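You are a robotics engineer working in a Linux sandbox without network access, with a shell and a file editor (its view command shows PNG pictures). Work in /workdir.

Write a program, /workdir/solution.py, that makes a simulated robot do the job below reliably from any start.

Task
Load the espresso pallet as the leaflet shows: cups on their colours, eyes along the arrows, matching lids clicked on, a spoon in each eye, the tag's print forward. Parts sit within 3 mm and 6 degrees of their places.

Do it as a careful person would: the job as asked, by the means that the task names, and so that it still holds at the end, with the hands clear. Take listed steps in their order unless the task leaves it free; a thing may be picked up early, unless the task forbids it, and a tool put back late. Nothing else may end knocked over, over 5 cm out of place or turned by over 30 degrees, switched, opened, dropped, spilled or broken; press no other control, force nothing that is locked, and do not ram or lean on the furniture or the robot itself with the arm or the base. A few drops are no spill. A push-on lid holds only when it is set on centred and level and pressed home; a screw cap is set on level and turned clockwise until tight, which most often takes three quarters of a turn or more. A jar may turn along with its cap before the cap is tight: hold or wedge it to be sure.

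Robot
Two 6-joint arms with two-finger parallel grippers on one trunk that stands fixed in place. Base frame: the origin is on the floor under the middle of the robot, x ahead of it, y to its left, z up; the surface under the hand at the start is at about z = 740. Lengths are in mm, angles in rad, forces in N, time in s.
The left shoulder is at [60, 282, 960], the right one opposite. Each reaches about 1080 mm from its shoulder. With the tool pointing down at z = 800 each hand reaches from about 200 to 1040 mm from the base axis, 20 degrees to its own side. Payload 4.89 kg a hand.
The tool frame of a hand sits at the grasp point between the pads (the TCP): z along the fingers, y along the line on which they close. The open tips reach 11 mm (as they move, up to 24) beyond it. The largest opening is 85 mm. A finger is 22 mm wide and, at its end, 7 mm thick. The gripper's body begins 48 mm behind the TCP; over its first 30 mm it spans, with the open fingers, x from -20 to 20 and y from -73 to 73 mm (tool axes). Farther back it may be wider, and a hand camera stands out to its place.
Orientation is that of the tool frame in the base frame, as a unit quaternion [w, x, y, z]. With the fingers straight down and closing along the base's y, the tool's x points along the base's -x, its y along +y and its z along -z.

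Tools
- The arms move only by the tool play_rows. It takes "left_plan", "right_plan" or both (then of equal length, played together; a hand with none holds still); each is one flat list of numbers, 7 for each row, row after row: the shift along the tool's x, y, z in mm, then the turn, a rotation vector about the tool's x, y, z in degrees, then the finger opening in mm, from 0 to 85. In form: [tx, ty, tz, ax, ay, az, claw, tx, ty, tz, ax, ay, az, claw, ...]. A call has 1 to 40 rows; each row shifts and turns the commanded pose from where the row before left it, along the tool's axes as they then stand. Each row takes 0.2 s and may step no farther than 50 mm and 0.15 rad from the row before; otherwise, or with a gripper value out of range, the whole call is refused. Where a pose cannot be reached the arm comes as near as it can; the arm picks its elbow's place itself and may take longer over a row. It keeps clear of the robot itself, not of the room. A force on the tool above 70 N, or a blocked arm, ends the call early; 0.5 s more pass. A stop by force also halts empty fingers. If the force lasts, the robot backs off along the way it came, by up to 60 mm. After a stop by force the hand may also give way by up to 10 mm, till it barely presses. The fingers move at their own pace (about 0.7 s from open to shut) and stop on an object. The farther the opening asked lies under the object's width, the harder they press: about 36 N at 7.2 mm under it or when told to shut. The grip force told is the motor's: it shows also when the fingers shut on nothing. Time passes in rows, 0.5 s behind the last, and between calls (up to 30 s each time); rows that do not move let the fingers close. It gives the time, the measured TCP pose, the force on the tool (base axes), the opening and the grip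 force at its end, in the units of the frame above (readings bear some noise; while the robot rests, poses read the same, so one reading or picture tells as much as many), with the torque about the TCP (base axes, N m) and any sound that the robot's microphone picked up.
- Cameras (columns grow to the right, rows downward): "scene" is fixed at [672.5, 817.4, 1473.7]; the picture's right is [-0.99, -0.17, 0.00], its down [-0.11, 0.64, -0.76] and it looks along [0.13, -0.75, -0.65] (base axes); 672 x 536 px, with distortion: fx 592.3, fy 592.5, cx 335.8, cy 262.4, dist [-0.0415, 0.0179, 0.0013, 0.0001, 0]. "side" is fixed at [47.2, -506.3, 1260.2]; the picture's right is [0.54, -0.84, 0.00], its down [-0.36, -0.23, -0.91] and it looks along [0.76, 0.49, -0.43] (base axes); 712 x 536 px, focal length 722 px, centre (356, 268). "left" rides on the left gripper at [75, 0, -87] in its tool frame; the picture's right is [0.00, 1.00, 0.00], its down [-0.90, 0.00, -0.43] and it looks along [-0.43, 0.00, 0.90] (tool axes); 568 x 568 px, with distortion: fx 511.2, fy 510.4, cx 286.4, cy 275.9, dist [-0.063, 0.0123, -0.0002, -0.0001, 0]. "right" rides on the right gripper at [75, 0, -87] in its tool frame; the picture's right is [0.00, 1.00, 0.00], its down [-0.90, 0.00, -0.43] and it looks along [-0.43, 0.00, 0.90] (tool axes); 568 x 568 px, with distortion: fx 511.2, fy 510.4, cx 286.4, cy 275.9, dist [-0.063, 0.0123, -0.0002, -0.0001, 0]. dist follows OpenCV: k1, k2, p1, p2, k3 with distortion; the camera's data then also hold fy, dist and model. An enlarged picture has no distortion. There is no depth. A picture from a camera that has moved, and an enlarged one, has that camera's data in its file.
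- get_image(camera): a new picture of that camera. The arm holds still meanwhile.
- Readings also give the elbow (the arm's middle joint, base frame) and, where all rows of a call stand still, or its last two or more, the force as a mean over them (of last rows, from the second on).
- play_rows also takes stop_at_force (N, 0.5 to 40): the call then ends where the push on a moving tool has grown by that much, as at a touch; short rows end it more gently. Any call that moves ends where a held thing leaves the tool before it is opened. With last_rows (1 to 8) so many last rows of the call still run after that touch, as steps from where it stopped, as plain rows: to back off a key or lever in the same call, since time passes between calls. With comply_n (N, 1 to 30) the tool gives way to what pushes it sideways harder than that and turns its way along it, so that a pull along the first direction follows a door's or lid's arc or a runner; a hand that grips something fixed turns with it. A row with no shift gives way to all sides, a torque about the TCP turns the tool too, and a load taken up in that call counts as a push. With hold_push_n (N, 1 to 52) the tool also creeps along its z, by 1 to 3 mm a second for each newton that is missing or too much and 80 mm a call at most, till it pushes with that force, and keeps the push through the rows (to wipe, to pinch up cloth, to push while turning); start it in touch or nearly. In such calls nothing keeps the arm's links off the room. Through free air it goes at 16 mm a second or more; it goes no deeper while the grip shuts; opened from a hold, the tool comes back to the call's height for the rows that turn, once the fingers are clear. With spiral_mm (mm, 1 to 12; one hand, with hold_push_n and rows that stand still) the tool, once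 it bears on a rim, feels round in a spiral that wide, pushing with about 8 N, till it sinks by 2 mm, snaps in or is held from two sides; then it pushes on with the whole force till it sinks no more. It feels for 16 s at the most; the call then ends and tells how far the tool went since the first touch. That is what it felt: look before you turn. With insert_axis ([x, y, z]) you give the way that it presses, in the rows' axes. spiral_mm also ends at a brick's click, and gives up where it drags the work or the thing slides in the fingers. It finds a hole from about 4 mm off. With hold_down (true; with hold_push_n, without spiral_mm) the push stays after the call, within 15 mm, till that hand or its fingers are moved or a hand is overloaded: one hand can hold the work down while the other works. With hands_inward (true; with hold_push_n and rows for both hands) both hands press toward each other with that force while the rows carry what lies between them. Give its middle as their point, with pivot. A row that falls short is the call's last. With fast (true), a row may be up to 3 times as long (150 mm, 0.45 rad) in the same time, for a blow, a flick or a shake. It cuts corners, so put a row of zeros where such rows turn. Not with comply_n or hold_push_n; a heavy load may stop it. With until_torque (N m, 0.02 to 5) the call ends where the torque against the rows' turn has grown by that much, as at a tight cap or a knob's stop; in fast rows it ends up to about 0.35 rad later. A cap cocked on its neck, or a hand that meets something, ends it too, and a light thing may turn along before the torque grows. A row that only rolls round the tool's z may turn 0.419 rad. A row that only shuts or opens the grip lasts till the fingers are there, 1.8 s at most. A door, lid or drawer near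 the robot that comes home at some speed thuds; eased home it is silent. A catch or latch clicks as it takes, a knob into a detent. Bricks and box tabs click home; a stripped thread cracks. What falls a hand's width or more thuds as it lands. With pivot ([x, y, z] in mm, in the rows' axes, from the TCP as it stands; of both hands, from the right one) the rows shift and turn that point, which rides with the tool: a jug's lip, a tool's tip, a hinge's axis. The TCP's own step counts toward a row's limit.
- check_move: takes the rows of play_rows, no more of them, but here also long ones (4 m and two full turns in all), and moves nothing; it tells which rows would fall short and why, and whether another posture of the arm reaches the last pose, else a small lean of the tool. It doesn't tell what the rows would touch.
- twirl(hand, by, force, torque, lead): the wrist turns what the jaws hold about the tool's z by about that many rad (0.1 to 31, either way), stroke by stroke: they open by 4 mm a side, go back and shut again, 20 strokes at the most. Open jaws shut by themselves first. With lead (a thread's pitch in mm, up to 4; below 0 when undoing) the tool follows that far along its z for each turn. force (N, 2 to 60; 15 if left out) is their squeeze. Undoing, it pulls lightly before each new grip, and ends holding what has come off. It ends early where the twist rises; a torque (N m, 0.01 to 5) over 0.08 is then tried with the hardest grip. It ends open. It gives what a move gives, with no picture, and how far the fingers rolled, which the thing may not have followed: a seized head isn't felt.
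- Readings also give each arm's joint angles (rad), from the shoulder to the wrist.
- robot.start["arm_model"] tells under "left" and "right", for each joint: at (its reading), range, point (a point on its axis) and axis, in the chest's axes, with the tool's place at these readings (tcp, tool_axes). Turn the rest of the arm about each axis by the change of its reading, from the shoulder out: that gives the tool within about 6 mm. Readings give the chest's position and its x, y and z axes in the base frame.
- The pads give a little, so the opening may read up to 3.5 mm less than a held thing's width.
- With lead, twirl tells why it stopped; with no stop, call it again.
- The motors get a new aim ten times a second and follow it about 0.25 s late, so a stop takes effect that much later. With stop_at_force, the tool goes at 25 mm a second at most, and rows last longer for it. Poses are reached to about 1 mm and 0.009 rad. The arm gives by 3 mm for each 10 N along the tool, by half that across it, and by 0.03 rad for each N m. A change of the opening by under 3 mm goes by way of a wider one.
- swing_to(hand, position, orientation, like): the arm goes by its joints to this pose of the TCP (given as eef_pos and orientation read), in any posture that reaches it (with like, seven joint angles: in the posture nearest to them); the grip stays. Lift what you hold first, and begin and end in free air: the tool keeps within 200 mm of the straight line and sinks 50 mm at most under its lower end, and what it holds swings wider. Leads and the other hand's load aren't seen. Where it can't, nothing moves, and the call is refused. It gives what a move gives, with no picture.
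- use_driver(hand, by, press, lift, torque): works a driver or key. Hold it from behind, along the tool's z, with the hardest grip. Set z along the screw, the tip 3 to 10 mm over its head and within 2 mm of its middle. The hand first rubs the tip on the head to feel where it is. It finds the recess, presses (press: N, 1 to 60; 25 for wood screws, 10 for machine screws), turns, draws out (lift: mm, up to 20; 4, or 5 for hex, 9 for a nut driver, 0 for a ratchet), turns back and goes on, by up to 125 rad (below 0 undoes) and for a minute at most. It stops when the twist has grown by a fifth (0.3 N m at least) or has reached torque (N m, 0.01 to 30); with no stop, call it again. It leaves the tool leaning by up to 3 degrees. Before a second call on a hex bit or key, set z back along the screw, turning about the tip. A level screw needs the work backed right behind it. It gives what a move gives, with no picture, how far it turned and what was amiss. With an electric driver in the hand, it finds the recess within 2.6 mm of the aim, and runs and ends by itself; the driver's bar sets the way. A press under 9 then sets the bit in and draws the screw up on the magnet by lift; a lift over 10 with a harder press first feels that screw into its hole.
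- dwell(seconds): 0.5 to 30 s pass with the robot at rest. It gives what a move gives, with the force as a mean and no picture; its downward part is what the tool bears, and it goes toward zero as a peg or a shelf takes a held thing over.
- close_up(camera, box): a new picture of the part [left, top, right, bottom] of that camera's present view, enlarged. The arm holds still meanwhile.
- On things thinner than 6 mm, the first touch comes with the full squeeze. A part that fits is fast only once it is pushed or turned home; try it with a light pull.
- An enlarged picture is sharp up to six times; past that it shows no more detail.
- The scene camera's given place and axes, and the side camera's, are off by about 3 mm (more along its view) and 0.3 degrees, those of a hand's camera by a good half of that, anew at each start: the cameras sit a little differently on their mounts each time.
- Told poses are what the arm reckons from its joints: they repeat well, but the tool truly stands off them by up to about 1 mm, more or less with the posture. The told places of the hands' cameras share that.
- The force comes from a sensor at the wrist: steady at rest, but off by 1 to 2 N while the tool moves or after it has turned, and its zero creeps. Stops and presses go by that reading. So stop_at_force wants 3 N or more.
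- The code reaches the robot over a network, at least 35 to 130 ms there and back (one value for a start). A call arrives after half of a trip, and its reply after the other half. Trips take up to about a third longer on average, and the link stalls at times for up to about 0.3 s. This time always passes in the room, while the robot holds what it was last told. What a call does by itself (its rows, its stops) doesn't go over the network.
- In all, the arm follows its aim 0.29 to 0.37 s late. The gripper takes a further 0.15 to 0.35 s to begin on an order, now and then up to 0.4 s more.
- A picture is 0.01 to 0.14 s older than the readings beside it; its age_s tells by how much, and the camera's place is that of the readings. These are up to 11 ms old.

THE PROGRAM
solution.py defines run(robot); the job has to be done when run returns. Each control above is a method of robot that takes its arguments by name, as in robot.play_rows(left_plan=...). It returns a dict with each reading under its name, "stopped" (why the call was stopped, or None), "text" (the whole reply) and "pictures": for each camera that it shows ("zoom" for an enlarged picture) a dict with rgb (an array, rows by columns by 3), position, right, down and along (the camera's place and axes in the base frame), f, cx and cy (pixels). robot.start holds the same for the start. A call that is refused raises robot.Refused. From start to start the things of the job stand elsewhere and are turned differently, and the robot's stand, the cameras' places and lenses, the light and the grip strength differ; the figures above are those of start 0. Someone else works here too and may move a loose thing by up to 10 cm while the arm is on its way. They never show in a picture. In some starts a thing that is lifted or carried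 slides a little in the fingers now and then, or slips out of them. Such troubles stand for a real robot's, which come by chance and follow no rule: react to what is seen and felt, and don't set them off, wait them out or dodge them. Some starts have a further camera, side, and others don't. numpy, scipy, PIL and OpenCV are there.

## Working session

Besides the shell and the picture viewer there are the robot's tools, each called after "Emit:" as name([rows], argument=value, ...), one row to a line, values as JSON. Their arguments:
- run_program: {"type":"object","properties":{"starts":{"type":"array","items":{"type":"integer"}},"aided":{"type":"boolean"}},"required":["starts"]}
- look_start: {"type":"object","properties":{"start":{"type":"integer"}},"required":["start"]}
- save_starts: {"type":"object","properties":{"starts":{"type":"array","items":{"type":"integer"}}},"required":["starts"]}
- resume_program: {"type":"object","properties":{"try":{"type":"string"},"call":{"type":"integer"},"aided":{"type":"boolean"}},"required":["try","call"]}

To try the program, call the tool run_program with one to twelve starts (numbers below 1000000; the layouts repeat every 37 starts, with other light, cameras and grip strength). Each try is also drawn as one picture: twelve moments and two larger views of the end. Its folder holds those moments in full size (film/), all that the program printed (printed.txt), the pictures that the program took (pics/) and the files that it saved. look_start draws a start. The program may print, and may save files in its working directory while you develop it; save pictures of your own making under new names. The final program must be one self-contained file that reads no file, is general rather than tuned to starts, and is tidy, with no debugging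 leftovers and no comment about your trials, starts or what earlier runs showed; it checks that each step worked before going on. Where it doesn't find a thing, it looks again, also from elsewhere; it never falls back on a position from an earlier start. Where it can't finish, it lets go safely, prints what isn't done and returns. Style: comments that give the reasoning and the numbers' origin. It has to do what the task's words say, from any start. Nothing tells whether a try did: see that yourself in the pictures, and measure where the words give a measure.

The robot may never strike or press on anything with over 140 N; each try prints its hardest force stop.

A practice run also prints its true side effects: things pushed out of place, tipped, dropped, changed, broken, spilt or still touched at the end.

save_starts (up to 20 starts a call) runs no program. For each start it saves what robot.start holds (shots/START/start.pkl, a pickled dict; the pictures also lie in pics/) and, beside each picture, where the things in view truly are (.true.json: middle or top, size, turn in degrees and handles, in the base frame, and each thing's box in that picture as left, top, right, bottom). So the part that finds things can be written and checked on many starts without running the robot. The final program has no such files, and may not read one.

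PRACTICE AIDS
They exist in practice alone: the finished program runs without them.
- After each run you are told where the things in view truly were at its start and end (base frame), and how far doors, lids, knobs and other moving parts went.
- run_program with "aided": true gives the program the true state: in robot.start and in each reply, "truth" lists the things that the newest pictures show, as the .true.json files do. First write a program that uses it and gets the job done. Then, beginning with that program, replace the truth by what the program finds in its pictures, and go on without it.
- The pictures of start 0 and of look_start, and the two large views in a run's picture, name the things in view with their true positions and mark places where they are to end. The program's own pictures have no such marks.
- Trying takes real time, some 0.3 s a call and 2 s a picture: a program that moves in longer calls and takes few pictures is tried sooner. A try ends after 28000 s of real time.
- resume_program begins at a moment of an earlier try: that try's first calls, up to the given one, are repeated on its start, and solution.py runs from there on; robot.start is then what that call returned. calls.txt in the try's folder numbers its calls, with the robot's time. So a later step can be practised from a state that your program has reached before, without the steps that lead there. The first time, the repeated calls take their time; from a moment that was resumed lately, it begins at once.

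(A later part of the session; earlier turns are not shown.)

```bash
cd /workdir && cat dev/p1_geometry.py dev/p2_vision.py
```

```text
"""Load the espresso pallet in the leaflet's order.

Back cups, their lids, front cups, their lids, four spoons, the tag.

Every part is found by fitting its outline to the hand cameras' pictures. A small planner then
picks the arm and the grip that suit both ends of the move; where none does (a toppled cup, a
part at the end of the reach) the part is set down on the way and taken again. After every move
the part is looked at, and whatever is not in its place is simply moved again.

Lengths are in mm and poses are 4 x 4 matrices. The sizes of parts, board and gripper were
measured by triangulation in enlarged pictures, those of the arms come from arm_model.
"""
import collections
import functools

import cv2
import numpy as np
from scipy.spatial.transform import Rotation

X, Y, Z = np.eye(3)
ALL_ROUND = range(0, 360, 15)


# ---------------------------------------------------------------- poses and solids

def turn(axis, degrees):
    """The pose that turns about an axis through the origin."""
    return pose(rotation=Rotation.from_rotvec(np.radians(degrees) * unit(axis)).as_matrix())


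def pose(position=(0, 0, 0), rotation=None):
    result = np.eye(4)
    result[:3, 3] = position
    if rotation is not None:
        result[:3, :3] = rotation
    return result


def shift(x, y, z):
    return pose((x, y, z))


def inv(frame):
    return np.linalg.inv(frame)


def apply(frame, points):
    return np.asarray(points, float) @ frame[:3, :3].T + frame[:3, 3]


def length(vectors):
    return np.linalg.norm(vectors, axis=-1)


def unit(vectors):
    vectors = np.asarray(vectors, float)
    return vectors / np.maximum(length(vectors), 1e-9)[..., None]


def angle(a, b):
    return np.degrees(np.arccos(np.clip(unit(a) @ unit(b), -1, 1)))


def rotation_vector(frame):
    return Rotation.from_matrix(frame[:3, :3]).as_rotvec()


def heading(frame):
    return np.degrees(np.arctan2(frame[1, 0], frame[0, 0]))


def tilt(frame):
    return angle(frame[:3, 2], Z)


def aligned(frame, direction, about=(0, 0, 0)):
    """The frame turned the shortest way, about its own point, till its z has this direction."""
    axis = np.cross(frame[:3, 2], direction)
    centre = pose(apply(frame, about))
    axis = axis if length(axis) > 1e-9 else frame[:3, 0]
    return centre @ turn(axis, angle(frame[:3, 2], direction)) @ inv(centre) @ frame


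def blend(a, b, share):
    step = Rotation.from_rotvec(share * rotation_vector(inv(a) @ b)).as_matrix()
    return pose(a[:3, 3] + share * (b[:3, 3] - a[:3, 3]), a[:3, :3] @ step)


def circle(radius, z, count=48):
    a = np.arange(count) * 2 * np.pi / count
    return np.stack([radius * np.cos(a), radius * np.sin(a), np.full(count, float(z))], 1)


def grid(xs, ys, zs):
    return np.stack(np.meshgrid(xs, ys, zs, indexing="ij"), -1).reshape(-1, 3).astype(float)


class Solid:
    """A box (x, y and z ranges) or, with radii, a cone about z; frame places it."""

    def __init__(self, x, y, z, radii=None, frame=None):
        self.low, self.high = np.array([x, y, z], float).T
        self.radii = radii
        self.frame = np.eye(4) if frame is None else frame
        self.back = inv(self.frame)
        self.centre = apply(self.frame, (self.low + self.high) / 2)
        self.reach = length(self.high - self.low) / 2

    def at(self, frame):
        return Solid(*zip(self.low, self.high), self.radii, frame @ self.frame)

    def radius(self, z):
        share = (z - self.low[2]) / (self.high[2] - self.low[2])
        return self.radii[0] + share * (self.radii[1] - self.radii[0])

    def distance(self, points):
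        """Signed distance of each point from the surface."""
        p = apply(self.back, points)
        out = np.maximum(self.low - p, p - self.high)
        if self.radii:
            wall = self.radius(np.clip(p[..., 2], self.low[2], self.high[2]))
            out = np.stack([np.hypot(p[..., 0], p[..., 1]) - wall, out[..., 2]], -1)
        return length(np.maximum(out, 0)) + np.minimum(out.max(-1), 0)

    def hides(self, points, eye, skin=0.35):
        """Which points lie behind it; the skin keeps a solid from hiding its own edges."""
        p = apply(self.back, points)
        way = apply(self.back, eye) - p
        way[np.abs(way) < 1e-9] = 1e-9
        a, b = (self.low + skin - p) / way, (self.high - skin - p) / way
        first = np.maximum(np.minimum(a, b).max(1), 0)
        last = np.minimum(np.maximum(a, b).min(1), 1)
        hit = first < last
        if self.radii:
            nearest = -(p[:, :2] * way[:, :2]).sum(1) / (way[:, :2] ** 2).sum(1)
            times = np.stack([first, last, np.minimum(np.maximum(nearest, first), last)])
            q = p + times[..., None] * way
            hit &= (np.hypot(q[..., 0], q[..., 1]) < self.radius(q[..., 2]) - skin).any(0)
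        return hit

    def corners(self):
        if self.radii:
            points = np.vstack([circle(self.radii[0], self.low[2], 24),
                                circle(self.radii[1], self.high[2], 24)])
        else:
            points = grid(*zip(self.low, self.high))
        return apply(self.frame, points)


class Ball:
    def __init__(self, x, y, z, radius):
        self.centre, self.reach = np.array([x, y, z]), radius

    def distance(self, points):
        return length(points - self.centre) - self.reach


def cone(z, radii, frame=None):
    r = max(radii)
    return Solid((-r, r), (-r, r), z, radii, frame)


def slab(half_x, half_y, z, frame=None):
    return Solid((-half_x, half_x), (-half_y, half_y), z, None, frame)


# ---------------------------------------------------------------- the parts and the bench

# Cup: origin in the middle of its foot, x toward the eye.
CUP_HEIGHT, CUP_FOOT, CUP_RIM, CUP_WALL = 62.0, 18.85, 26.8, 1.5
BAND = (42.0, 50.0)
EYE_SLOT, EYE_TOP = 38.2, 50.0
CUP_BODY = cone((0, CUP_HEIGHT), (CUP_FOOT, CUP_RIM))
EYE = Solid((32.3, 44), (-8.6, 8.6), (42, EYE_TOP))
EYE_NECK = Solid((24, 32.3), (-6.1, 6.1), (42, EYE_TOP))
# Lid: origin in the middle of its lower edge, which sits 54 mm up the cup once it is home.
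LID_RADIUS, LID_SKIRT, LID_DOT, LID_SEAT = 29.9, 10.5, 13.8, 54.0
LID_BODY = cone((0, LID_SKIRT), (LID_RADIUS, LID_RADIUS))
LID_CROWN = cone((LID_SKIRT, 14), (26.4, 25.4))
# Spoon: origin at the handle's end, the bowl bulging toward -y. It hangs by its bowl, 44 mm up.
SPOON_HANDLE, SPOON_BOWL = slab(3, 1, (0, 44)), slab(9.5, 2.6, (44, 70))
SPOON_HANG = 44.0
# The leaflet's view from above shows every bowl with its hollow toward its cup.
SPOON_SEAT = shift(EYE_SLOT, 0, EYE_TOP - SPOON_HANG) @ turn(Z, 90)
# Tag: origin in the middle of its lower edge, the print toward -x.
TAG = slab(1.5, 25, (0, 36))
SHAPES = {"cup": [CUP_BODY, EYE, EYE_NECK], "lid": [LID_BODY, LID_CROWN],
          "spoon": [SPOON_HANDLE, SPOON_BOWL], "tag": [TAG]}
MIDDLES = {"cup": (0, 0, 31), "lid": (0, 0, 7), "spoon": (0, 0, 35), "tag": (0, 0, 18)}

# Pallet: origin in the middle of the plate's top, x toward the back. Arrows point outward.
RINGS = {"blue": (56, 45), "orange": (56, -45), "red": (-34, 45), "yellow": (-34, -45)}
RING_RADII, RING_HEIGHT = (27.85, 26.55), 13.2
RING = cone((0, RING_HEIGHT), RING_RADII)
SLOT_PLACE = shift(-95, 0, 0)
SLOT = slab(6.5, 30, (0, 9.8), SLOT_PLACE)
PLATE = slab(105, 100, (-20, 0))
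PALLET = [PLATE, SLOT] + [RING.at(shift(x, y, 0)) for x, y in RINGS.values()]
# The board with its holders and the table, in the pallet's frame: all are built together.
BOARD_TOP, TABLE_TOP = -20.0, -28.0
BOARD = Solid((-155, 125), (-335, 335), (TABLE_TOP, BOARD_TOP))
TABLE = Solid((-231, 560), (-700, 700), (TABLE_TOP - 40, TABLE_TOP))
SPOON_PLACES = [shift(-100, y, BOARD_TOP + 4) for y in (-130, -180, -230, -280)]
SPOON_HOLDER = slab(8.6, 5.8, (-4, SPOON_HANG))
SPOON_HOLDERS = [SPOON_HOLDER.at(place) for place in SPOON_PLACES]
TAG_PLACE = shift(-115, 220, BOARD_TOP)
TAG_HOLDER = slab(6.5, 30, (0, 9.6), TAG_PLACE)
# The bench stands in a corner: wall and door frame to its right, shelves over its back.
ROOM = [Solid((-1500, 590), (-900, -665), (-800, 1500)), Solid((215, 590), (-700, 700), (605, 1500))]
PLATE_HEIGHT = 740 - TABLE_TOP
# Leaflet: origin in the middle of its lower edge; it leans back, 420 wide and 297 long.
LEAFLET_LEAN = shift(0, 0, 5) @ turn(Y, 27)
LEAFLET = Solid((0, 120), (-212, 212), (-5, 300), None, LEAFLET_LEAN)

# Hues in degrees; they move by about 4 degrees with the light.
HUES = {"red": 3, "orange": 22, "yellow": 46, "blue": 212, "green": 106}


def ring_place(colour):
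    """Where this colour's cup belongs on the pallet, with its eye along the arrow."""
    x, y = RINGS[colour]
    return shift(x, y, 0) @ turn(Z, 90 * np.sign(y))


# ---------------------------------------------------------------- the hand

DOWN = pose(rotation=np.diag([-1.0, 1.0, -1.0]))
# The hand camera in the tool frame: columns are the picture's right, its down and its view.
CAMERA = shift(75, 0, -88) @ turn(Y, -25.46) @ turn(Z, 90)


def tip_depth(opening):
    """How far the tips reach beyond the TCP: they ride on 57 mm links, 24 mm out when shut."""
    return np.sqrt(57.15 ** 2 - (opening / 2 - 5.4) ** 2) - 32.6


def finger_solids(opening):
    """Pad, finger and knuckle of both sides, in the tool frame."""
    tip, w = tip_depth(opening), opening / 2
    side = [Solid((-11, 11), (w, w + 7), (tip - 37.5, tip)),
            Solid((-9, 9), (w + 7, w + 14.5), (tip - 38, tip - 8.5)),
            Solid((-17, 17), (w, w + 33), (tip - 56, tip - 39))]
    return side + [solid.at(turn(Z, 180)) for solid in side]


# ---------------------------------------------------------------- pictures

def tint(rgb, colour):
    """How strongly pixels bear this colour: their saturation, faded out at other hues."""
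    hsv = cv2.cvtColor(np.ascontiguousarray(rgb, np.float32), cv2.COLOR_RGB2HSV)
    off = np.abs((hsv[..., 0] - HUES[colour] + 180) % 360 - 180)
    # Red, orange and yellow lie only 20 degrees apart; blue and green have room.
    width = 30 if colour in ("blue", "green") else 13
    gate = np.clip((width - off) / (0.4 * width), 0, 1)
    return hsv[..., 1] * gate * hsv[..., 2] / (hsv[..., 2] + 0.04)


class View:
    """A picture without distortion and its camera; mount corrects a hand camera's told place."""

    def __init__(self, picture, opening=None, mount=None):
        self.f, self.centre = picture["f"], np.array([picture["cx"], picture["cy"]])
        image = np.asarray(picture["rgb"], np.float32) / 255
        self.size = np.array(image.shape[1::-1])
        if "dist" in picture:
            lens = np.array([[self.f, 0, self.centre[0]],
                             [0, picture.get("fy", self.f), self.centre[1]], [0, 0, 1]])
            ideal = lens.copy()
            ideal[1, 1] = self.f
            maps = cv2.initUndistortRectifyMap(lens, np.array(picture["dist"], float), None,
                                               ideal, image.shape[1::-1], cv2.CV_32FC1)
            image = cv2.remap(image, *maps, cv2.INTER_CUBIC, borderMode=cv2.BORDER_REPLICATE)
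        self.image = cv2.GaussianBlur(np.clip(image, 0, 1), (0, 0), 0.8)
        axes = np.stack([picture[name] for name in ("right", "down", "along")], 1)
        self.told = pose(picture["position"], Rotation.from_matrix(axes).as_matrix())
        self.camera = self.told if mount is None else self.told @ mount
        self.eye = self.camera[:3, 3]
        self.tool = self.told @ inv(CAMERA)
        self.fingers = [] if opening is None else [
            solid.at(self.tool) for solid in finger_solids(opening)]
        self.tints = {}

    def local(self, points):
        return (np.asarray(points, float) - self.eye) @ self.camera[:3, :3]

    def project(self, points):
        p = self.local(points)
        return self.f * p[..., :2] / np.maximum(p[..., 2:], 1) + self.centre

    def on_level(self, pixels, z):
        """The points at this height that these pixels show."""
        xy = (np.asarray(pixels, float) - self.centre) / self.f
        ray = np.concatenate([xy, np.ones_like(xy[..., :1])], -1) @ self.camera[:3, :3].T
        return self.eye + ray * ((z - self.eye[2]) / np.minimum(ray[..., 2:], -1e-3))

    def scale(self, point):
        """Pixels to the millimetre at a point."""
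        return self.f / max(self.local(point)[2], 1)

    def shows(self, points, others=(), border=3, skin=0.35):
        points = np.atleast_2d(points)
        pixels = self.project(points)
        seen = ((pixels > border) & (pixels < self.size - border)).all(1)
        for solid in self.fingers:
            seen &= ~solid.hides(points, self.eye, -0.8)
        for solid in others:
            seen &= ~solid.hides(points, self.eye, skin)
        return seen

    def sample(self, pixels):
        pixels = np.ascontiguousarray(pixels, np.float32)
        return cv2.remap(self.image, pixels, None, cv2.INTER_LINEAR,
                         borderMode=cv2.BORDER_REPLICATE)

    def colours(self, points):
        return self.sample(self.project(points)[None])[0]

    def tint(self, colour):
        if colour not in self.tints:
            self.tints[colour] = tint(self.image, colour)
        return self.tints[colour]

    def cover(self, solids):
        """The mask of what these solids cover."""
        mask = np.zeros(self.image.shape[:2], np.uint8)
        for solid in solids:
            paint(mask, self.project(solid.corners()), 1)
        return mask


def paint(canvas, pixels, value):
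    """Fill the hull of these pixels."""
    points = np.round(np.clip(pixels, -3000, 3000) * 16).astype(np.int32)
    cv2.fillConvexPoly(canvas, cv2.convexHull(points), value, shift=4)


# ---------------------------------------------------------------- outlines

# An outline is a list of (points, tangents, outward directions, contrast) in a part's frame.
# The contrast says what lies on the inner side: a colour, "dark", "bright" or "any".

def line_edge(a, b, outward, contrast, spacing=2.5):
    a, b = np.array(a, float), np.array(b, float)
    count = max(2, int(length(b - a) / spacing))
    points = a + ((np.arange(count) + 0.7) / (count + 0.4))[:, None] * (b - a)
    return points, np.tile(unit(b - a), (count, 1)), np.tile(outward, (count, 1)), contrast


def trimmed(edge, keep):
    return *(values[keep] for values in edge[:3]), edge[3]


def polygon_edges(corners, contrast, spacing=2.5):
    corners = np.array(corners, float)
    return [line_edge(a, b, unit((a + b) / 2 - corners.mean(0)), contrast, spacing)
            for a, b in zip(corners, np.roll(corners, 1, 0))]


def rectangle_edges(half_x, half_y, centre):
    corners = np.multiply([(1, 1, 0), (1, -1, 0), (-1, -1, 0), (-1, 1, 0)], (half_x, half_y, 0))
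    return polygon_edges(corners + centre, "any", 1.5)


def circle_edge(radius, z, radial, axial, contrast, keep=slice(None), count=48, centre=(0, 0, 0)):
    out = circle(1, 0, count)
    return trimmed((circle(radius, z, count) + centre, np.cross(Z, out),
                    radial * out + axial * Z, contrast), keep)


def box_edges(box, eye, contrast, spacing=2.5, creases=True):
    """A box's edges against the background and, with creases, those between its faces."""
    eye, ends, edges = apply(box.back, eye), (box.low, box.high), []
    for along in range(3):
        i, j = (along + 1) % 3, (along + 2) % 3
        for si, sj in ((0, 0), (0, 1), (1, 0), (1, 1)):
            a, outward = box.low.copy(), np.zeros(3)
            a[i], a[j], outward[i], outward[j] = ends[si][i], ends[sj][j], 2 * si - 1, 2 * sj - 1
            facing = ((eye - a) * outward > 0).sum()
            if facing == 1 or (facing == 2 and creases):
                b = a.copy()
                b[along] = box.high[along]
                edges.append(line_edge(*apply(box.frame, [a, b]), box.frame[:3, :3] @ outward,
                                       contrast if facing == 1 else "any", spacing))
    return edges


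def wall_facing(body, eye, count=48):
    """Where round a cone its wall faces the eye."""
    slope = (body.radii[1] - body.radii[0]) / (body.high[2] - body.low[2])
    normals = circle(1, -slope, count)
    return ((eye - circle(body.radii[0], body.low[2], count)) * normals).sum(1) > 0


def cone_edges(body, eye, colour, spans):
    """A cone's contour: the arcs of both ends, and its two flanks over these heights."""
    wall = wall_facing(body, eye)
    low, high = body.low[2], body.high[2]
    edges = [circle_edge(body.radii[0], low, 1, -1, colour, wall != (eye[2] < low)),
             circle_edge(body.radii[1], high, 1, 1, colour, wall != (eye[2] > high))]
    share = body.radius(eye[2]) / max(np.hypot(eye[0], eye[1]), 1e-6)
    if abs(share) < 1:
        for side in (-1, 1):
            a = np.arctan2(eye[1], eye[0]) + side * np.arccos(share)
            out = np.array([np.cos(a), np.sin(a), 0])
            edges += [line_edge(*(out * body.radius(z) + z * Z for z in span), out, colour, 3.5)
                      for span in spans]
    return edges


def cup_outline(colour):
    def outline(eye):
        wall = wall_facing(CUP_BODY, eye)
        edges = cone_edges(CUP_BODY, eye, colour, [(1, BAND[0] - 2), (BAND[1] + 2, 61)])
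        for z, way in zip(BAND, (1, -1)):
            # The band stands 0.9 mm proud, so that corner shows which is the farther from the eye.
            proud = 0.9 if (eye[2] - z) * way > 0 else 0.1
            edges.append(circle_edge(CUP_BODY.radius(z) + proud, z, 0.13 * way, way, colour, wall))
        if eye[2] > CUP_HEIGHT + 10:
            edges.append(circle_edge(CUP_RIM - CUP_WALL, CUP_HEIGHT, -1, 0, colour))
        return edges
    return outline


def eye_outline(eye):
    edges = box_edges(EYE, eye, "any", 2) + box_edges(EYE_NECK, eye, "any", 2)
    # Drop the seam between neck and block, and the neck's root in the band.
    edges = [trimmed(edge, (np.abs(edge[0][:, 1]) > 6) | (edge[0][:, 0] > 33)) for edge in edges]
    if eye[2] > EYE_TOP + 10:
        edges += rectangle_edges(2.7, 4.6, (EYE_SLOT, 0, EYE_TOP))
    return edges


def lid_outline(colour):
    def outline(eye):
        edges = cone_edges(LID_BODY, eye, colour, [(1, LID_SKIRT - 1)])
        if eye[2] > LID_DOT:
            edges.append(circle_edge(2.2, LID_DOT, -1, 0, colour, count=16))
        return edges
    return outline


def lid_creases(eye):
    """The steps in a lid's top. Walls are darker than flats, since the light comes from above."""
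    slope = (circle(1, 0) @ eye - 25) / max(eye[2], 1) * (eye[2] > LID_DOT)
    return [circle_edge(radius, z, 1, 0, contrast, side * slope > 0.15)
            for side, radius, z, contrast in (
                (1, LID_RADIUS, LID_SKIRT, "bright"), (1, 26.1, 11.9, "dark"),
                (1, 25.35, 14.6, "bright"), (-1, 23.55, 14.55, "dark"), (-1, 22.85, 13.4, "bright"))]


def spoon_outline(eye):
    """The handle's edges, and the contour of the bowl: half an ellipsoid, cut off at its root."""
    rim = circle(1, 0, 32)[:, (0, 2, 1)] * (9.3, 0, 15)
    bowl = np.vstack([rim * size + (0, y, 55) for size, y in (
        (1, 2.5), (1, 1.4), (0.85, -0.3), (0.6, -1.6), (0.3, -2.3))])
    bowl[:, 2] = np.maximum(bowl[:, 2], 44.5)
    way = unit(bowl.mean(0) - eye)
    across = np.linalg.svd(way[None])[2][1:]
    flat = (bowl - eye) @ across.T / ((bowl - eye) @ way)[:, None]
    ring = bowl[cv2.convexHull(np.float32(1000 * flat), returnPoints=False)[:, 0]]
    middles = (ring + np.roll(ring, 1, 0)) / 2
    contour = middles, unit(ring - middles), unit(middles - bowl.mean(0)), "any"
    # Seen along the spoon, the bowl hides the handle's last third.
    shown = 30 if way[2] < -0.6 else 43
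    return [trimmed(contour, middles[:, 2] > 44.6)] + [
        trimmed(edge, edge[0][:, 2] < shown)
        for edge in box_edges(SPOON_HANDLE, eye, "any", 1.5, creases=False)]


def holder_outline(eye):
    return box_edges(SPOON_HOLDER, eye, "any", 1.5) + rectangle_edges(4.55, 2.8, (0, 0, SPOON_HANG))


def tag_outline(eye):
    """The black face that the eye sees. The narrow faces catch the light and count as outside."""
    corners = grid([1.5 * np.sign(eye[0])], [-25.15, 25.15], [0.7, 36])
    return polygon_edges(corners[[0, 1, 3, 2]], "dark", 2)


def pallet_outline(eye):
    edges = box_edges(SLOT, eye, "green", 2.5, creases=False)
    for colour, (x, y) in RINGS.items():
        side = np.sign(y)
        edges += polygon_edges([(x - 13, y + 31 * side, 0.3), (x + 13, y + 31 * side, 0.3),
                                (x, y + 52 * side, 0.3)], colour, 4)
        wall = wall_facing(RING, eye - (x, y, 0), 32)
        edges += [circle_edge(RING_RADII[0], 0, 1, -1, "green", wall, 32, (x, y, 0)),
                  circle_edge(RING_RADII[1], RING_HEIGHT, 1, 1, "green", ~wall, 32, (x, y, 0))]
    return edges


def leaflet_outline(eye):
    corners = [(0, -210, 0), (0, 210, 0), (0, 210, 297), (0, -210, 297)]
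    return polygon_edges(apply(LEAFLET_LEAN, corners), "bright", 15)


def tips_outline(eye):
    """The corners of the open fingertips."""
    tip, w, edges = tip_depth(85), 85 / 2, []
    for s in (-1, 1):
        edges += [line_edge((10, s * (w + 1.2), tip - 1.5), (10, s * (w + 6.5), tip - 1.5),
                            (1, 0, 1), "dark", 0.5),
                  line_edge((6, s * (w + 0.7), tip), (-6, s * (w + 0.7), tip),
                            (0, -s, 1), "dark", 1),
                  line_edge((11, s * (w + 7.3), tip - 4), (11, s * (w + 7.3), tip - 13),
                            (1, s, 0), "dark", 1)]
    return edges


def part_outline(part, frame):
    if part.kind == "tag" and abs(frame[2, 0]) > 0.75:
        # A face that is turned up mirrors the light, and may be no darker than the board.
        return lambda eye: box_edges(TAG, eye, "any", 2, creases=False)
    return {"cup": cup_outline(part.colour), "lid": lid_outline(part.colour),
            "spoon": spoon_outline, "tag": tag_outline}[part.kind]


# ---------------------------------------------------------------- fitting outlines

def visible_edges(view, outline, frame, own, others):
    """The outline's points that the view shows, with tangents, outward ways and contrasts."""
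    eye = apply(inv(frame), view.eye)
    edges = outline(eye)
    points, tangents, outward = (np.vstack([edge[k] for edge in edges]) for k in range(3))
    contrasts = np.concatenate([[edge[3]] * len(edge[0]) for edge in edges])
    seen = view.shows(apply(frame, points), others)
    for solid in own:
        seen &= ~solid.hides(points, eye)
    return points[seen], tangents[seen], outward[seen], contrasts[seen]


def match_edges(view, frame, edges, reach):
    """Search across each edge point, reach pixels either way: normals, offsets and strengths."""
    points, tangents, outward, contrasts = edges
    pixels = view.project(apply(frame, points))
    along = unit(view.project(apply(frame, points + 0.2 * tangents)) - pixels)
    normals = along[:, ::-1] * (1, -1)
    out = view.project(apply(frame, points + 0.2 * outward)) - pixels
    normals *= np.where((normals * out).sum(1) < 0, -1, 1)[:, None]
    half = int(np.ceil(reach)) + 2
    line = pixels[:, None] + np.arange(-half, half + 1)[:, None] * normals[:, None]
    rgb = sum(view.sample(line + k * along[:, None]) for k in (-1.5, 0, 1.5)) / 3
    # Square roots even out light and shade.
    root = np.sqrt(rgb + 0.01)
    step = root[:, :-2] - root[:, 2:]
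    strength = length(step)
    for contrast in set(contrasts) - {"any"}:
        k = contrasts == contrast
        if contrast in HUES:
            share = tint(rgb[k], contrast)
            drop = np.maximum(share[:, :-2] - share[:, 2:], 0)
            strength[k] = np.sqrt(strength[k] * drop) * 0.5
        else:
            strength[k] = np.maximum(step[k].sum(-1) * (0.58 if contrast == "bright" else -0.58), 0)
    offsets = np.arange(2 - half, half - 1)
    left, middle, right = strength[:, :-2], strength[:, 1:-1], strength[:, 2:]
    peaks = np.minimum(middle, 0.15) * (middle >= left) * (middle >= right)
    best = np.argmax(peaks / (1 + 2 * (offsets / reach) ** 2), 1)
    rows = np.arange(len(best))
    # Grain alone gives steps of about 0.015.
    weights = np.clip((peaks[rows, best] - 0.018) / 0.025, 0, 1)
    # Roots and tints pull a blurred edge to its darker side, so the plain values place it.
    plain = length(rgb[:, :-2] - rgb[:, 2:])
    best = np.clip(best + np.argmax([plain[rows, best + k] for k in range(3)], 0) - 1,
                   0, len(offsets) - 1)
    a, b, c = (plain[rows, best + k] for k in range(3))
    fine = np.clip(0.5 * (a - c) / np.minimum(a - 2 * b + c, -1e-6), -0.6, 0.6)
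    return normals, offsets[best] + fine, weights


def fit(view, outline, start, doubt, reach, middle=(0, 0, 0), own=(), others=(), axes=None,
        detail=None):
    """Move a pose till its outline lies on the picture's edges, first searching reach mm.

    doubt holds how far the pose may be off, in mm along and degrees about the axes (the base's,
    if none are given); zero locks a motion. detail is a further outline whose edges lie too close
    together for any but the last rounds. Gives the pose, the share of the outline's points that
    were found, and how many were in view.
    """
    axes = np.eye(3) if axes is None else axes[:3, :3]
    doubt = np.maximum(np.array(doubt, float), 1e-3) * np.repeat([1, np.pi / 180], 3)
    frame, total = start, np.zeros(6)
    first = np.clip(reach * view.scale(apply(start, middle)), 2.5, 60)
    for round_, reach in enumerate([*np.geomspace(first, 2.5, 7), 2.5, 2.5]):
        edges = visible_edges(view, outline, frame, own, others)
        count = len(edges[0])
        if count < 4:
            return start, 0.0, 0
        if detail and round_ > 5:
            more = visible_edges(view, detail, frame, (), others)
            edges = [np.concatenate(pair) for pair in zip(edges, more)]
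        normals, offsets, strengths = match_edges(view, frame, edges, reach)
        centre, points = apply(frame, middle), apply(frame, edges[0])
        p = view.local(points)
        pull = np.column_stack([normals, -(normals * p[:, :2]).sum(1) / p[:, 2]])
        pull = (view.f / p[:, 2:] * pull) @ view.camera[:3, :3].T
        slopes = np.hstack([pull @ axes, np.cross(points - centre, pull) @ axes])
        step, spread = np.zeros(6), max(reach / 4, 0.8)
        for loose in (3, 1.5, 1, 1):
            weights = strengths / (1 + ((offsets - slopes @ step) / (loose * spread)) ** 2) ** 2
            weighted = slopes.T * weights / spread ** 2
            step = np.linalg.solve(weighted @ slopes + np.diag(doubt ** -2),
                                   weighted @ offsets - total / doubt ** 2)
        total += step
        spin = Rotation.from_rotvec(axes @ step[3:]).as_matrix()
        frame = pose(centre + axes @ step[:3], spin) @ pose(-centre) @ frame
    return frame, float(np.mean((strengths * (np.abs(offsets) < 1.8))[:count])), count


def support(view, outline, frame, own=(), others=(), reach=2.5):
    """Share and number of the outline's visible points that lie on edges just as it stands."""
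    edges = visible_edges(view, outline, frame, own, others)
    if len(edges[0]) < 4:
        return 0.0, 0
    _, offsets, strengths = match_edges(view, frame, edges, reach)
    return float(np.mean(strengths * (np.abs(offsets) < 0.75 * reach))), len(offsets)
```

```bash
cd /workdir && cat dev/p3_bench.py dev/p4_finding.py
```

```text
# ---------------------------------------------------------------- what is known of the bench

class Part:
    """A cup, lid, spoon or the tag. Its colour is that of the cup which it belongs to."""

    def __init__(self, kind, colour=None, frame=None):
        self.kind, self.colour, self.frame = kind, colour, frame
        self.eye_seen = self.clicked = False
        # Where it was lost, and from where it was last seen if it is a fallen spoon or tag.
        self.last = self.seen_from = None

    def __str__(self):
        return f"{self.colour} {self.kind}" if self.colour else self.kind

    def solids(self, frame=None):
        frame = self.frame if frame is None else frame
        return [] if frame is None else [solid.at(frame) for solid in SHAPES[self.kind]]

    def middle(self):
        return apply(self.frame, MIDDLES[self.kind])


@functools.lru_cache(None)
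def skin(kind, spacing=7.0):
    return np.vstack([surface_points(solid, spacing) for solid in SHAPES[kind]])


class Bench:
    """The pallet, the leaflet and the parts. A part's frame is None while it is lost or held."""

    def __init__(self, pallet):
        self.pallet, self.leaflet = pallet, None
        self.floors = [solid.at(pallet) for solid in (TABLE, BOARD, PLATE)]
        self.fittings = [solid.at(pallet) for solid in PALLET[1:] + SPOON_HOLDERS + [TAG_HOLDER]]
        self.room = [solid.at(pallet) for solid in ROOM]
        self.cups = {colour: Part("cup", colour) for colour in RINGS}
        self.lids = {colour: Part("lid", colour) for colour in RINGS}
        # The holders stand to the right, so the nearest two serve the cups on the left.
        self.spoons = [Part("spoon", colour, pallet @ place)
                       for colour, place in zip(("blue", "red", "orange", "yellow"), SPOON_PLACES)]
        self.tag = Part("tag", None, pallet @ TAG_PLACE)
        self.parts = [*self.cups.values(), *self.lids.values(), *self.spoons, self.tag]

    def loose_solids(self, *without):
        return [solid for part in self.parts if part not in without for solid in part.solids()]

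    def stand(self):
        return [] if self.leaflet is None else [LEAFLET.at(self.leaflet)]

    def obstacles(self, *without):
        return self.fittings + self.room + self.stand() + self.loose_solids(*without)

    def level(self, points):
        """The height of the table, board or plate under each point; beside them, the table's."""
        p = apply(inv(self.pallet), points)[..., :2]
        top = np.full(p.shape[:-1], TABLE_TOP)
        for solid in (BOARD, PLATE):
            top[((p > solid.low[:2]) & (p < solid.high[:2])).all(-1)] = solid.high[2]
        return top + self.pallet[2, 3]

    def gap_below(self, kind, frame):
        points = apply(frame, skin(kind))
        return (points[:, 2] - self.level(points)).min()

    def set_down(self, kind, frame, way=-Z):
        """The pose moved along a way till the part just touches what lies below."""
        for _ in range(2):
            frame = pose(way / -way[2] * self.gap_below(kind, frame)) @ frame
        return frame

    def goals(self, part):
        """The poses in which a part is where the leaflet shows it."""
        if part.kind == "cup":
            return [self.pallet @ ring_place(part.colour)]
        if part.kind == "tag":
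            return [self.pallet @ SLOT_PLACE]
        cup = self.cups[part.colour].frame
        if part.kind == "spoon":
            return [cup @ SPOON_SEAT]
        return [cup @ shift(0, 0, LID_SEAT) @ turn(Z, yaw) for yaw in ALL_ROUND]

    def misfit(self, part):
        """How far a part is from its place, in mm and degrees. Lids and spoons have no wrong turn."""
        if part.frame is None or (part.colour and self.cups[part.colour].frame is None):
            return np.inf, np.inf
        off = inv(self.goals(part)[0]) @ part.frame
        middle = np.array(MIDDLES[part.kind])
        return (length(apply(off, middle) - middle),
                tilt(off) if part.kind in ("lid", "spoon") else np.degrees(length(rotation_vector(off))))

    def way_round(self, start, end):
        """Points that lead from one side of the pallet to the other in front of it."""
        a, b = apply(inv(self.pallet), [start, end])[:, 1]
        if a * b > 0 or min(abs(a), abs(b)) < 50:
            return []
        return apply(self.pallet, [(-132, 140 * np.sign(a), 0), (-132, 180 * np.sign(b), 0)])

    def way_out(self, part):
        """The shortest shift that draws a part out from under the plate, which stands on feet."""
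        points = apply(inv(self.pallet) @ part.frame, skin(part.kind))
        under = points[(PLATE.distance(points) < 3) & (points[:, 2] < -10)]
        steps = [way * (np.abs(way) @ PLATE.high + 5 - (under @ way).min())
                 for way in (X, -X, Y, -Y) if len(under)]
        return self.pallet[:3, :3] @ min(steps, key=length, default=np.zeros(3))

    def free_spots(self, part):
        """Up to three level spots on each side of the pallet with room for a cup and the hand."""
        solids, spots = self.obstacles(part) + self.floors[2:], []
        for side in (1, -1):
            points = apply(self.pallet, grid(np.arange(-105, 76, 15),
                                             side * np.arange(160, 450, 15), [0]))
            points[:, 2] = self.level(points)
            even = (self.level(points[:, None] + circle(48, 0, 8)) == points[:, 2:]).all(1)
            room = np.min([solid.distance(points + 10 * Z) for solid in solids], 0) * even
            # Beyond 75 mm more room is of no use, and nearer the middle both arms reach.
            worth = np.minimum(room, 75) - 0.04 * length((points - self.pallet[:3, 3] + 100 * X))
            worth[room < 52] = -np.inf
            for _ in range(3):
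                if np.isfinite(worth.max()):
                    spots.append(points[worth.argmax()])
                    worth[length(points - spots[-1]) < 65] = -np.inf
        return spots

    def stops(self, part, frame):
        """The poses in which a part that now has this one may be set down to be gripped anew."""
        if part.kind in ("spoon", "tag"):
            places = [self.pallet @ place
                      for place in (SPOON_PLACES if part.kind == "spoon" else [TAG_PLACE])]
            taken = [other.frame[:3, 3] for other in self.spoons
                     if other is not part and other.frame is not None]
            return [place @ turn(Z, yaw) for place in places for yaw in (0, 180)
                    if all(length(place[:3, 3] - point) > 10 for point in taken)]
        attitudes = [np.eye(4)]
        if part.kind == "cup" and tilt(frame) > 40:
            attitudes.append(pose(rotation=frame[:3, :3]) @ pose(-Z * CUP_HEIGHT / 2))
        return [self.set_down(part.kind, pose(spot) @ turn(Z, yaw) @ attitude)
                for spot in self.free_spots(part) for attitude in attitudes
                for yaw in range(0, 360, 30)]

# ---------------------------------------------------------------- finding things

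def camera_mount(picture):
    """How a hand camera sits off its told place, from where it shows the open fingertips."""
    view = View(picture)
    # Rounded corners put the outline this far from the tips as a true camera sees them.
    bias = shift(-0.9, 0.1, 0.3)
    found, share, _ = fit(view, tips_outline, view.tool @ bias, [3, 3, 3, 0, 0, 0], 5)
    return inv(CAMERA) @ bias @ inv(found) @ view.told if share > 0.5 else np.eye(4)


def marked(view, colour):
    """1 where a pixel bears the colour, 0 where not. Warm light tints the table up to 0.2."""
    return np.clip((view.tint(colour) - 0.22) / 0.2, 0, 1)


def find_pallet(view):
    """Look for the four green rings and the slot in a plan of the table, then fit the outline."""
    step, xs, ys = 2, np.arange(450, 1200, 2), np.arange(-450, 450, 2)
    points = grid(xs, ys, [PLATE_HEIGHT + RING_HEIGHT / 2])
    pixels = view.project(points).reshape(len(xs), len(ys), 2).astype(np.float32)
    plan = cv2.remap(marked(view, "green"), pixels, None, cv2.INTER_LINEAR)
    span = np.arange(-120, 121, step)
    best = 0.35, None
    for yaw in range(-30, 31, 3):
        p = apply(turn(Z, -yaw), grid(span, span, [5]))
        green = SLOT.distance(p) < 0
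        for centre in RINGS.values():
            green |= np.abs(length(p[:, :2] - centre) - RING_RADII[1] + 2) < 4
        scores = cv2.matchTemplate(plan, green.reshape(len(span), -1).astype(np.float32),
                                   cv2.TM_CCOEFF_NORMED)
        i, j = np.unravel_index(scores.argmax(), scores.shape)
        if scores[i, j] > best[0]:
            best = scores[i, j], shift(xs[i] + 120, ys[j] + 120, PLATE_HEIGHT) @ turn(Z, yaw)
    if best[1] is None:
        return None
    found, share, count = fit(view, pallet_outline, best[1], [6, 6, 0, 0, 0, 3], 7, own=PALLET)
    return found if share > 0.5 and count > 100 else None


def find_leaflet(view, bench):
    """Try places for the stand behind the board and fit the white sheet's outline from there."""
    def brightness_step(frame):
        points, _, outward, _ = visible_edges(view, leaflet_outline, frame, (), ())
        inner, outer = (view.colours(apply(frame, points + d * outward)).min(1) for d in (-8, 8))
        return np.minimum(np.log((inner + 0.02) / (outer + 0.02)), 0.4).sum()

    places = [bench.pallet @ shift(x, y, TABLE_TOP) @ turn(Z, yaw) for x in range(140, 330, 12)
              for y in range(-120, 121, 12) for yaw in range(-16, 17, 4)]
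    fits = [fit(view, leaflet_outline, place, [15, 15, 0, 0, 0, 4], 16)
            for place in sorted(places, key=brightness_step)[-3:]]
    found, share, _ = max(fits, key=lambda result: result[1] * result[2])
    return found if share > 0.45 else None


def grown(mask, pixels):
    size = 2 * int(round(pixels)) + 1
    return cv2.dilate(mask, cv2.getStructuringElement(cv2.MORPH_ELLIPSE, (size, size)))


def silhouette(view, kind, frame, corner, size):
    """Where in a window a cup or lid shows its colour, and where there should be none of it."""
    def filled(*points):
        canvas = np.zeros(size, np.uint8)
        paint(canvas, view.project(apply(frame, np.vstack(points))) - corner, 1)
        return canvas

    body = either = filled(SHAPES[kind][0].corners())
    weights = body
    if kind == "cup":
        low, high = (circle(CUP_BODY.radius(z), z, 24) for z in BAND)
        foot, rim = circle(CUP_FOOT, 0, 24), circle(CUP_RIM, CUP_HEIGHT, 24)
        eye = apply(inv(frame), view.eye) - CUP_HEIGHT * Z
        if eye[2] > 0:
            # The inside is grey. Seen from within 40 degrees of the axis the glossy wall pales
            # as well, and little but the thin rim keeps its colour.
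            inside = filled(circle(CUP_RIM - CUP_WALL, CUP_HEIGHT, 24))
            either = (body & ~filled(low, rim) | filled(high, rim)) & ~inside
            weights = np.maximum(either * np.clip((angle(eye, Z) - 22) / 18, 0, 1),
                                 filled(rim) & ~inside)
        else:
            weights = either = body & ~filled(foot, high) | filled(foot, low)
    # Blur spreads colour by a pixel or two, and the pose is only a guess.
    scale = view.scale(frame[:3, 3])
    blank = grown(body, 2 + 7 * scale) & ~grown(either, 1.5 + 1.2 * scale)
    return weights.astype(np.float32), blank.astype(np.float32)


def window(image, centre, half):
    move = np.float32([[1, 0, half - centre[0]], [0, 1, half - centre[1]]])
    return cv2.warpAffine(image, move, (2 * half + 1,) * 2)


def best_spot(view, scores, frame, middle):
    """The best of the scores for shifts in the picture, and the pose moved on its level by that."""
    row, column = np.unravel_index(scores.argmax(), scores.shape)
    pixel = view.project(middle) + (column, row) - len(scores) // 2
    return scores[row, column], pose(view.on_level(pixel, middle[2]) - middle) @ frame


def best_overlap(view, part, frame, hidden, play):
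    """How well the colour's pixels fill a pose's silhouette, and the pose moved to the best spot.

    The silhouette may move by play pixels. A full match scores 1; colour beside it counts against.
    """
    middle = apply(frame, MIDDLES[part.kind])
    half = int(min(50 * view.scale(middle), 250))
    centre = np.round(view.project(middle))
    colour, blank = silhouette(view, part.kind, frame, centre - half, (2 * half + 1,) * 2)
    seen = window(1 - hidden, centre, half + play)
    found = window(marked(view, part.colour), centre, half + play) * seen
    scores = ((cv2.matchTemplate(grown(found, view.scale(middle)), colour, cv2.TM_CCORR)
               - 2 * cv2.matchTemplate(found, blank, cv2.TM_CCORR))
              / (0.7 * cv2.matchTemplate(seen, colour, cv2.TM_CCORR) + 0.3 * colour.sum() + 1))
    return best_spot(view, scores, frame, middle)


# A cup stands, lies on its wall (which slopes by 7 degrees) or leans on its eye.
ATTITUDES = {"cup": [[np.eye(4)]] + [[turn(Z, yaw) @ turn(Y, lean) @ turn(Z, roll)
                                      for yaw in ALL_ROUND] for lean, roll in ((83, 180), (57, 0))],
             "lid": [[np.eye(4)]]}


def refit(view, part, frame, doubt, reach, others=(), axes=None):
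    """Fit a part's outline: its pose, and the share of the outline that was found."""
    own = SHAPES[part.kind][:None if part.eye_seen else 1]
    # The lid's creases are about 1 mm apart and blur into one below 2 pixels to the millimetre.
    detail = lid_creases if part.kind == "lid" and view.scale(frame[:3, 3]) > 2 else None
    found, share, count = fit(view, part_outline(part, frame), frame, doubt, reach,
                              MIDDLES[part.kind], own, others, axes, detail)
    if part.kind in ("cup", "lid"):
        # The outline is round, so any turn about the part's own axis is no more than drift.
        found = pose(found[:3, 3], aligned(frame, found[:3, 2])[:3, :3])
    return found, share * min(count / (25 if part.kind == "spoon" else 40), 1)


def settle(view, bench, part, frame, others):
    """Fit a cup or lid that rests on the bench, so that what lies below gives its height."""
    middle = MIDDLES[part.kind]
    frame, _ = refit(view, part, frame, [8, 8, 4, 8, 8, 8], 6, others)
    way = unit(apply(frame, middle) - view.eye)
    leaning = frame
    for _ in range(2):
        leaning, share = refit(view, part, bench.set_down(part.kind, leaning, way),
                               [4, 4, 0.5, 4, 4, 4], 2, others)
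    leaning = bench.set_down(part.kind, leaning, way)
    if tilt(leaning) > 20:
        return leaning, share
    level = bench.set_down(part.kind, aligned(frame, Z, middle), way)
    level, level_share = refit(view, part, level, [4, 4, 0, 0, 0, 0], 3, others)
    # A slight lean needs an edge to lean on; elsewhere only a clearly better fit speaks for it.
    foot = apply(leaning, circle(SHAPES[part.kind][0].radii[0] + 2, 0, 16))
    handicap = -0.03 if np.ptp(bench.level(foot)) > 0 else 0.12
    if tilt(leaning) > 4 and share > level_share + handicap:
        return leaning, share
    return level, level_share


def sureness(view, part, frame, share, others):
    """From 0 to 1: how well both the outline and the colour bear out a pose."""
    hidden = view.cover(view.fingers + [solid for solid in others if length(
        solid.centre - view.eye) < length(apply(frame, MIDDLES[part.kind]) - view.eye)])
    return share * max(best_overlap(view, part, frame, hidden.astype(np.float32), 1)[0], 0)


def explain(view, bench, part, point, play):
    """The pose near a point that best explains the colour there, and how sure it is."""
    others = bench.loose_solids(part)
    hidden = view.cover(view.fingers).astype(np.float32)
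    way, best = unit(point - view.eye), (0.0, None)
    for family in ATTITUDES[part.kind]:
        frames = [bench.set_down(part.kind, pose(point) @ attitude @ inv(pose(MIDDLES[part.kind])),
                                 way) for attitude in family]
        score, frame = max((best_overlap(view, part, frame, hidden, play) for frame in frames),
                           key=lambda match: match[0])
        if score > 0.35:
            frame = bench.set_down(part.kind, frame, way)
            frame, share = settle(view, bench, part, frame, others)
            best = max(best, (sureness(view, part, frame, share, others), frame),
                       key=lambda find: find[0])
    return best


def spot(view, bench, colour):
    """Search a picture for this colour's cup and lid: a list of (sureness, part, pose)."""
    seen = (marked(view, colour) * (1 - view.cover(view.fingers)) > 0.5).astype(np.uint8)
    level = bench.pallet[2, 3]
    # Growing the patches joins a cup's two halves across its 8 mm band.
    count, labels = cv2.connectedComponents(
        grown(seen, min(5 * view.scale(view.on_level(view.centre, level)), 25)))
    finds = []
    for label in range(1, count):
        pixels = np.argwhere((labels == label) & (seen > 0))[:, ::-1]
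        point = view.on_level(pixels.mean(0), level)
        scale = view.scale(point)
        extent = np.ptp(pixels, axis=0).max()
        # An arrow, 26 mm long, is too small for a part; and the leaflet only shows parts.
        if (extent < 32 * scale or bench.floors[0].distance(point) > 80
                or any(solid.hides(point[None], view.eye)[0] for solid in bench.stand())):
            continue
        play = int(max(extent / 2, 30 * scale))
        rivals = [(part, *explain(view, bench, part, point, play))
                  for part in (bench.cups[colour], bench.lids[colour])]
        part, sure, frame = max(rivals, key=lambda rival: rival[1])
        if sure > 0:
            finds.append((sure, part, frame))
    return finds


def turn_to_eye(view, frame, others, yaws=range(0, 360, 3)):
    """Turn a cup about its axis till its eye lies on the picture's edges; tell if it was seen.

    Missing edges count against a turn, so an eye that shows nowhere is taken to be hidden.
    """
    own, reach = SHAPES["cup"], max(1.6 * view.scale(frame[:3, 3]), 2.5)
    evidence = []
    for yaw in yaws:
        share, count = support(view, eye_outline, frame @ turn(Z, yaw), own, others, reach)
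        evidence.append((share - 0.42) * count)
    frame = frame @ turn(Z, yaws[int(np.argmax(evidence))])
    found, share, count = fit(view, eye_outline, frame, [0.2, 0.2, 0.4, 0, 0, 4], 1.5,
                              own=own, others=others, axes=frame)
    return frame @ turn(Z, heading(inv(frame) @ found)), share > 0.6 and count >= 12


def fit_lidded(view, cup, lid, others):
    """The pose of a cup in its ring with its lid on, and whether its eye was seen.

    The lid hides most of the cup, so the lid gives the place and the eye the turn.
    """
    frame, share = refit(view, lid, cup.frame @ shift(0, 0, LID_SEAT), [2, 2, 1, 0, 0, 0], 4, others)
    if share < 0.4:
        return cup.frame, False
    return turn_to_eye(view, frame @ shift(0, 0, -LID_SEAT), others + lid.solids(frame),
                       np.arange(-15, 15.1, 1.5))


def fit_pallet(view, bench, others):
    """The pallet as this view has it. Errors of arm and camera cancel in one view."""
    found, share, count = fit(view, pallet_outline, bench.pallet, [2, 2, 0, 0, 0, 0.15], 3,
                              own=PALLET, others=others)
    return found if share > 0.4 and count >= 25 else bench.pallet


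# ---------------------------------------------------------------- finding what has fallen

# A spoon lies on a face or, tipped 7 degrees by its bowl, on its edge. The tag lies or stands.
FALLEN = {"spoon": [turn(X, 88), turn(X, 83) @ turn(Z, 90)], "tag": [turn(Y, 90), np.eye(4)]}


def strange_edges(view, bench, part):
    """The directions of all edges that the known bench doesn't explain, as doubled angles.

    Doubling makes light on dark and dark on light the same: steel shows as either.
    """
    root = np.sqrt(view.image + 0.01)
    slope = (cv2.Sobel(root, -1, 1, 0) + 1j * cv2.Sobel(root, -1, 0, 1)) / 4
    field = (slope ** 2).sum(-1)
    field /= np.abs(field) + 0.03 ** 2
    known = view.cover(view.fingers + bench.fittings + bench.stand() + bench.loose_solids(part))
    for floor in bench.floors:
        for points, *_ in box_edges(floor, view.eye, "any", 10):
            ahead = points[view.local(points)[:, 2] > 50]
            cv2.polylines(known, [np.int32(view.project(ahead))], False, 1)
    scale = view.scale(view.on_level(view.centre, bench.pallet[2, 3]))
    field *= 1 - grown(known, 2 * scale)
    return cv2.GaussianBlur(np.float32(np.dstack([field.real, field.imag])), (0, 0), 0.6 * scale)


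def best_edges(view, field, part, frame, play):
    """As best_overlap, for a part without a colour: how well its outline lies along the edges.

    An edge that runs on past the part's ends is a shadow's or the table's, and counts against.
    """
    middle = apply(frame, MIDDLES[part.kind])
    half, centre = int(105 * view.scale(middle)), np.round(view.project(middle))
    edges = part_outline(part, frame)(apply(inv(frame), view.eye))
    points, tangents = (np.vstack([edge[k] for edge in edges]) for k in range(2))
    pattern = np.zeros((2 * half + 1, 2 * half + 1, 2), np.float32)
    for step, weight in ((0, 1), (-62, -0.5), (62, -0.5)):
        placed = frame @ pose(step * (Z if part.kind == "spoon" else Y))
        pixels = view.project(apply(placed, points))
        along = unit(view.project(apply(placed, points + 0.2 * tangents)) - pixels) @ (1, 1j)
        doubled = -weight * along ** 2 / len(along)
        columns, rows = np.clip(np.round(pixels - centre + half).astype(int), 0, 2 * half).T
        np.add.at(pattern, (rows, columns), np.column_stack([doubled.real, doubled.imag]))
    scores = cv2.matchTemplate(window(field, centre, half + int(play * view.scale(middle))),
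                               pattern, cv2.TM_CCORR)
    return best_spot(view, scores, frame, middle)


def spot_fallen(view, bench, part, points):
    """Search 50 mm round each point for a spoon or the tag: how sure the best find is, its pose."""
    field, middle = strange_edges(view, bench, part), MIDDLES[part.kind]
    others, best = bench.obstacles(part), (0.0, None)
    for point in points:
        for attitude in FALLEN[part.kind]:
            height = bench.level(point) - apply(attitude, skin(part.kind) - middle)[:, 2].min()
            frames = [shift(*point[:2], height) @ turn(Z, yaw) @ attitude @ inv(pose(middle))
                      for yaw in range(0, 360 if part.kind == "spoon" else 180, 6)]
            score, frame = max((best_edges(view, field, part, frame, 50) for frame in frames),
                               key=lambda match: match[0])
            if score > 0.15:
                frame, share = refit(view, part, frame, [4, 4, 8, 10, 10, 6], 3, others)
                sure = share * best_edges(view, field, part, frame, 1)[0]
                best = max(best, (sure, frame), key=lambda find: find[0])
    return best


def refind_fallen(view, bench, part):
    """Fit a fallen part anew. The last picture left its distance and its slope open."""
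    field, others = strange_edges(view, bench, part), bench.obstacles(part)
    sight = aligned(np.eye(4), part.middle() - part.seen_from)
    finds = []
    for farther in (0, -8, 8, -18, 18):
        for roll in (0, 90, 270) if part.kind == "spoon" else (0,):
            start = pose(farther * sight[:3, 2]) @ part.frame @ turn(Z, roll)
            frame, share = refit(view, part, start, [1, 1, 6, 10, 10, 2], 5, others, sight)
            # Nothing lies under the table's top or the board's; the plate stands on feet.
            if all(floor.distance(apply(frame, MIDDLES[part.kind])) > -3 for floor in bench.floors[:2]):
                finds.append((share * best_edges(view, field, part, frame, 1)[0], frame))
    return max(finds, key=lambda find: find[0], default=(0.0, None))


def read_tag(view, frame):
    """A fallen tag's pose with its faces and its top told apart by the print.

    The upper line is the longer one. A tag that shows its blank back has fallen forward.
    """
    if apply(inv(frame), view.eye)[0] > 0:
        frame = frame @ turn(Z, 180)
    points = grid([-1.5], np.arange(-21, 21.1, 0.5), np.arange(4, 32.1, 0.5))
    grey = view.colours(apply(frame, points)).min(1)
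    ink = grey > 1.25 * np.median(grey) + 0.05
    ends = ink & (np.abs(points[:, 1]) > 13)
    if ends.mean() > 0.012 and 0.04 < ink.mean() < 0.35:
        upright = points[ends, 2].mean() > points[ink, 2].mean()
    else:
        frame = frame @ turn(Z, 180)
        upright = frame[2, 2] > frame[0, 2] / 2
    return frame if upright else frame @ shift(0, 0, TAG.high[2]) @ turn(X, 180)


def see_offered(view, part, tool, grip):
    """Fit a part in the other hand, which could hardly see how it slopes or which way it faces."""
    fingers = [solid.at(tool) for solid in finger_solids(grip.width)]
    tips = tool @ shift(0, 0, tip_depth(grip.width))
    starts = [tips @ turn(Y, slope) @ inv(tips) @ tool @ inv(grip.tool) @ turn(Z, flip)
              for slope in (0, -7, 7) for flip in ((0, 180) if part.kind == "spoon" else (0,))]
    return max((refit(view, part, start, [1.5, 1.5, 3, 2, 5, 1], 4, fingers, tool) for start in starts),
               key=lambda find: find[1])


def best_side(bench, part, first_eye):
    """From which side, in degrees round it, a second look shows the most of a fallen part."""
    points, middle = apply(part.frame, skin(part.kind)), part.middle()
    way = middle - SHOULDER * (1, np.sign(middle[1]), 1)

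    def worth(aside):
        eye = middle + apply(turn(Z, np.degrees(np.arctan2(way[1], way[0])) + aside), (-110, 0, 190))
        hidden = np.any([solid.hides(points, eye) for solid in bench.obstacles(part)], 0)
        return min(angle(eye - middle, first_eye - middle), 25) / 25 - 2 * hidden.mean() - abs(aside) / 500

    return max((0, 40, -40, 80, -80), key=worth)
```

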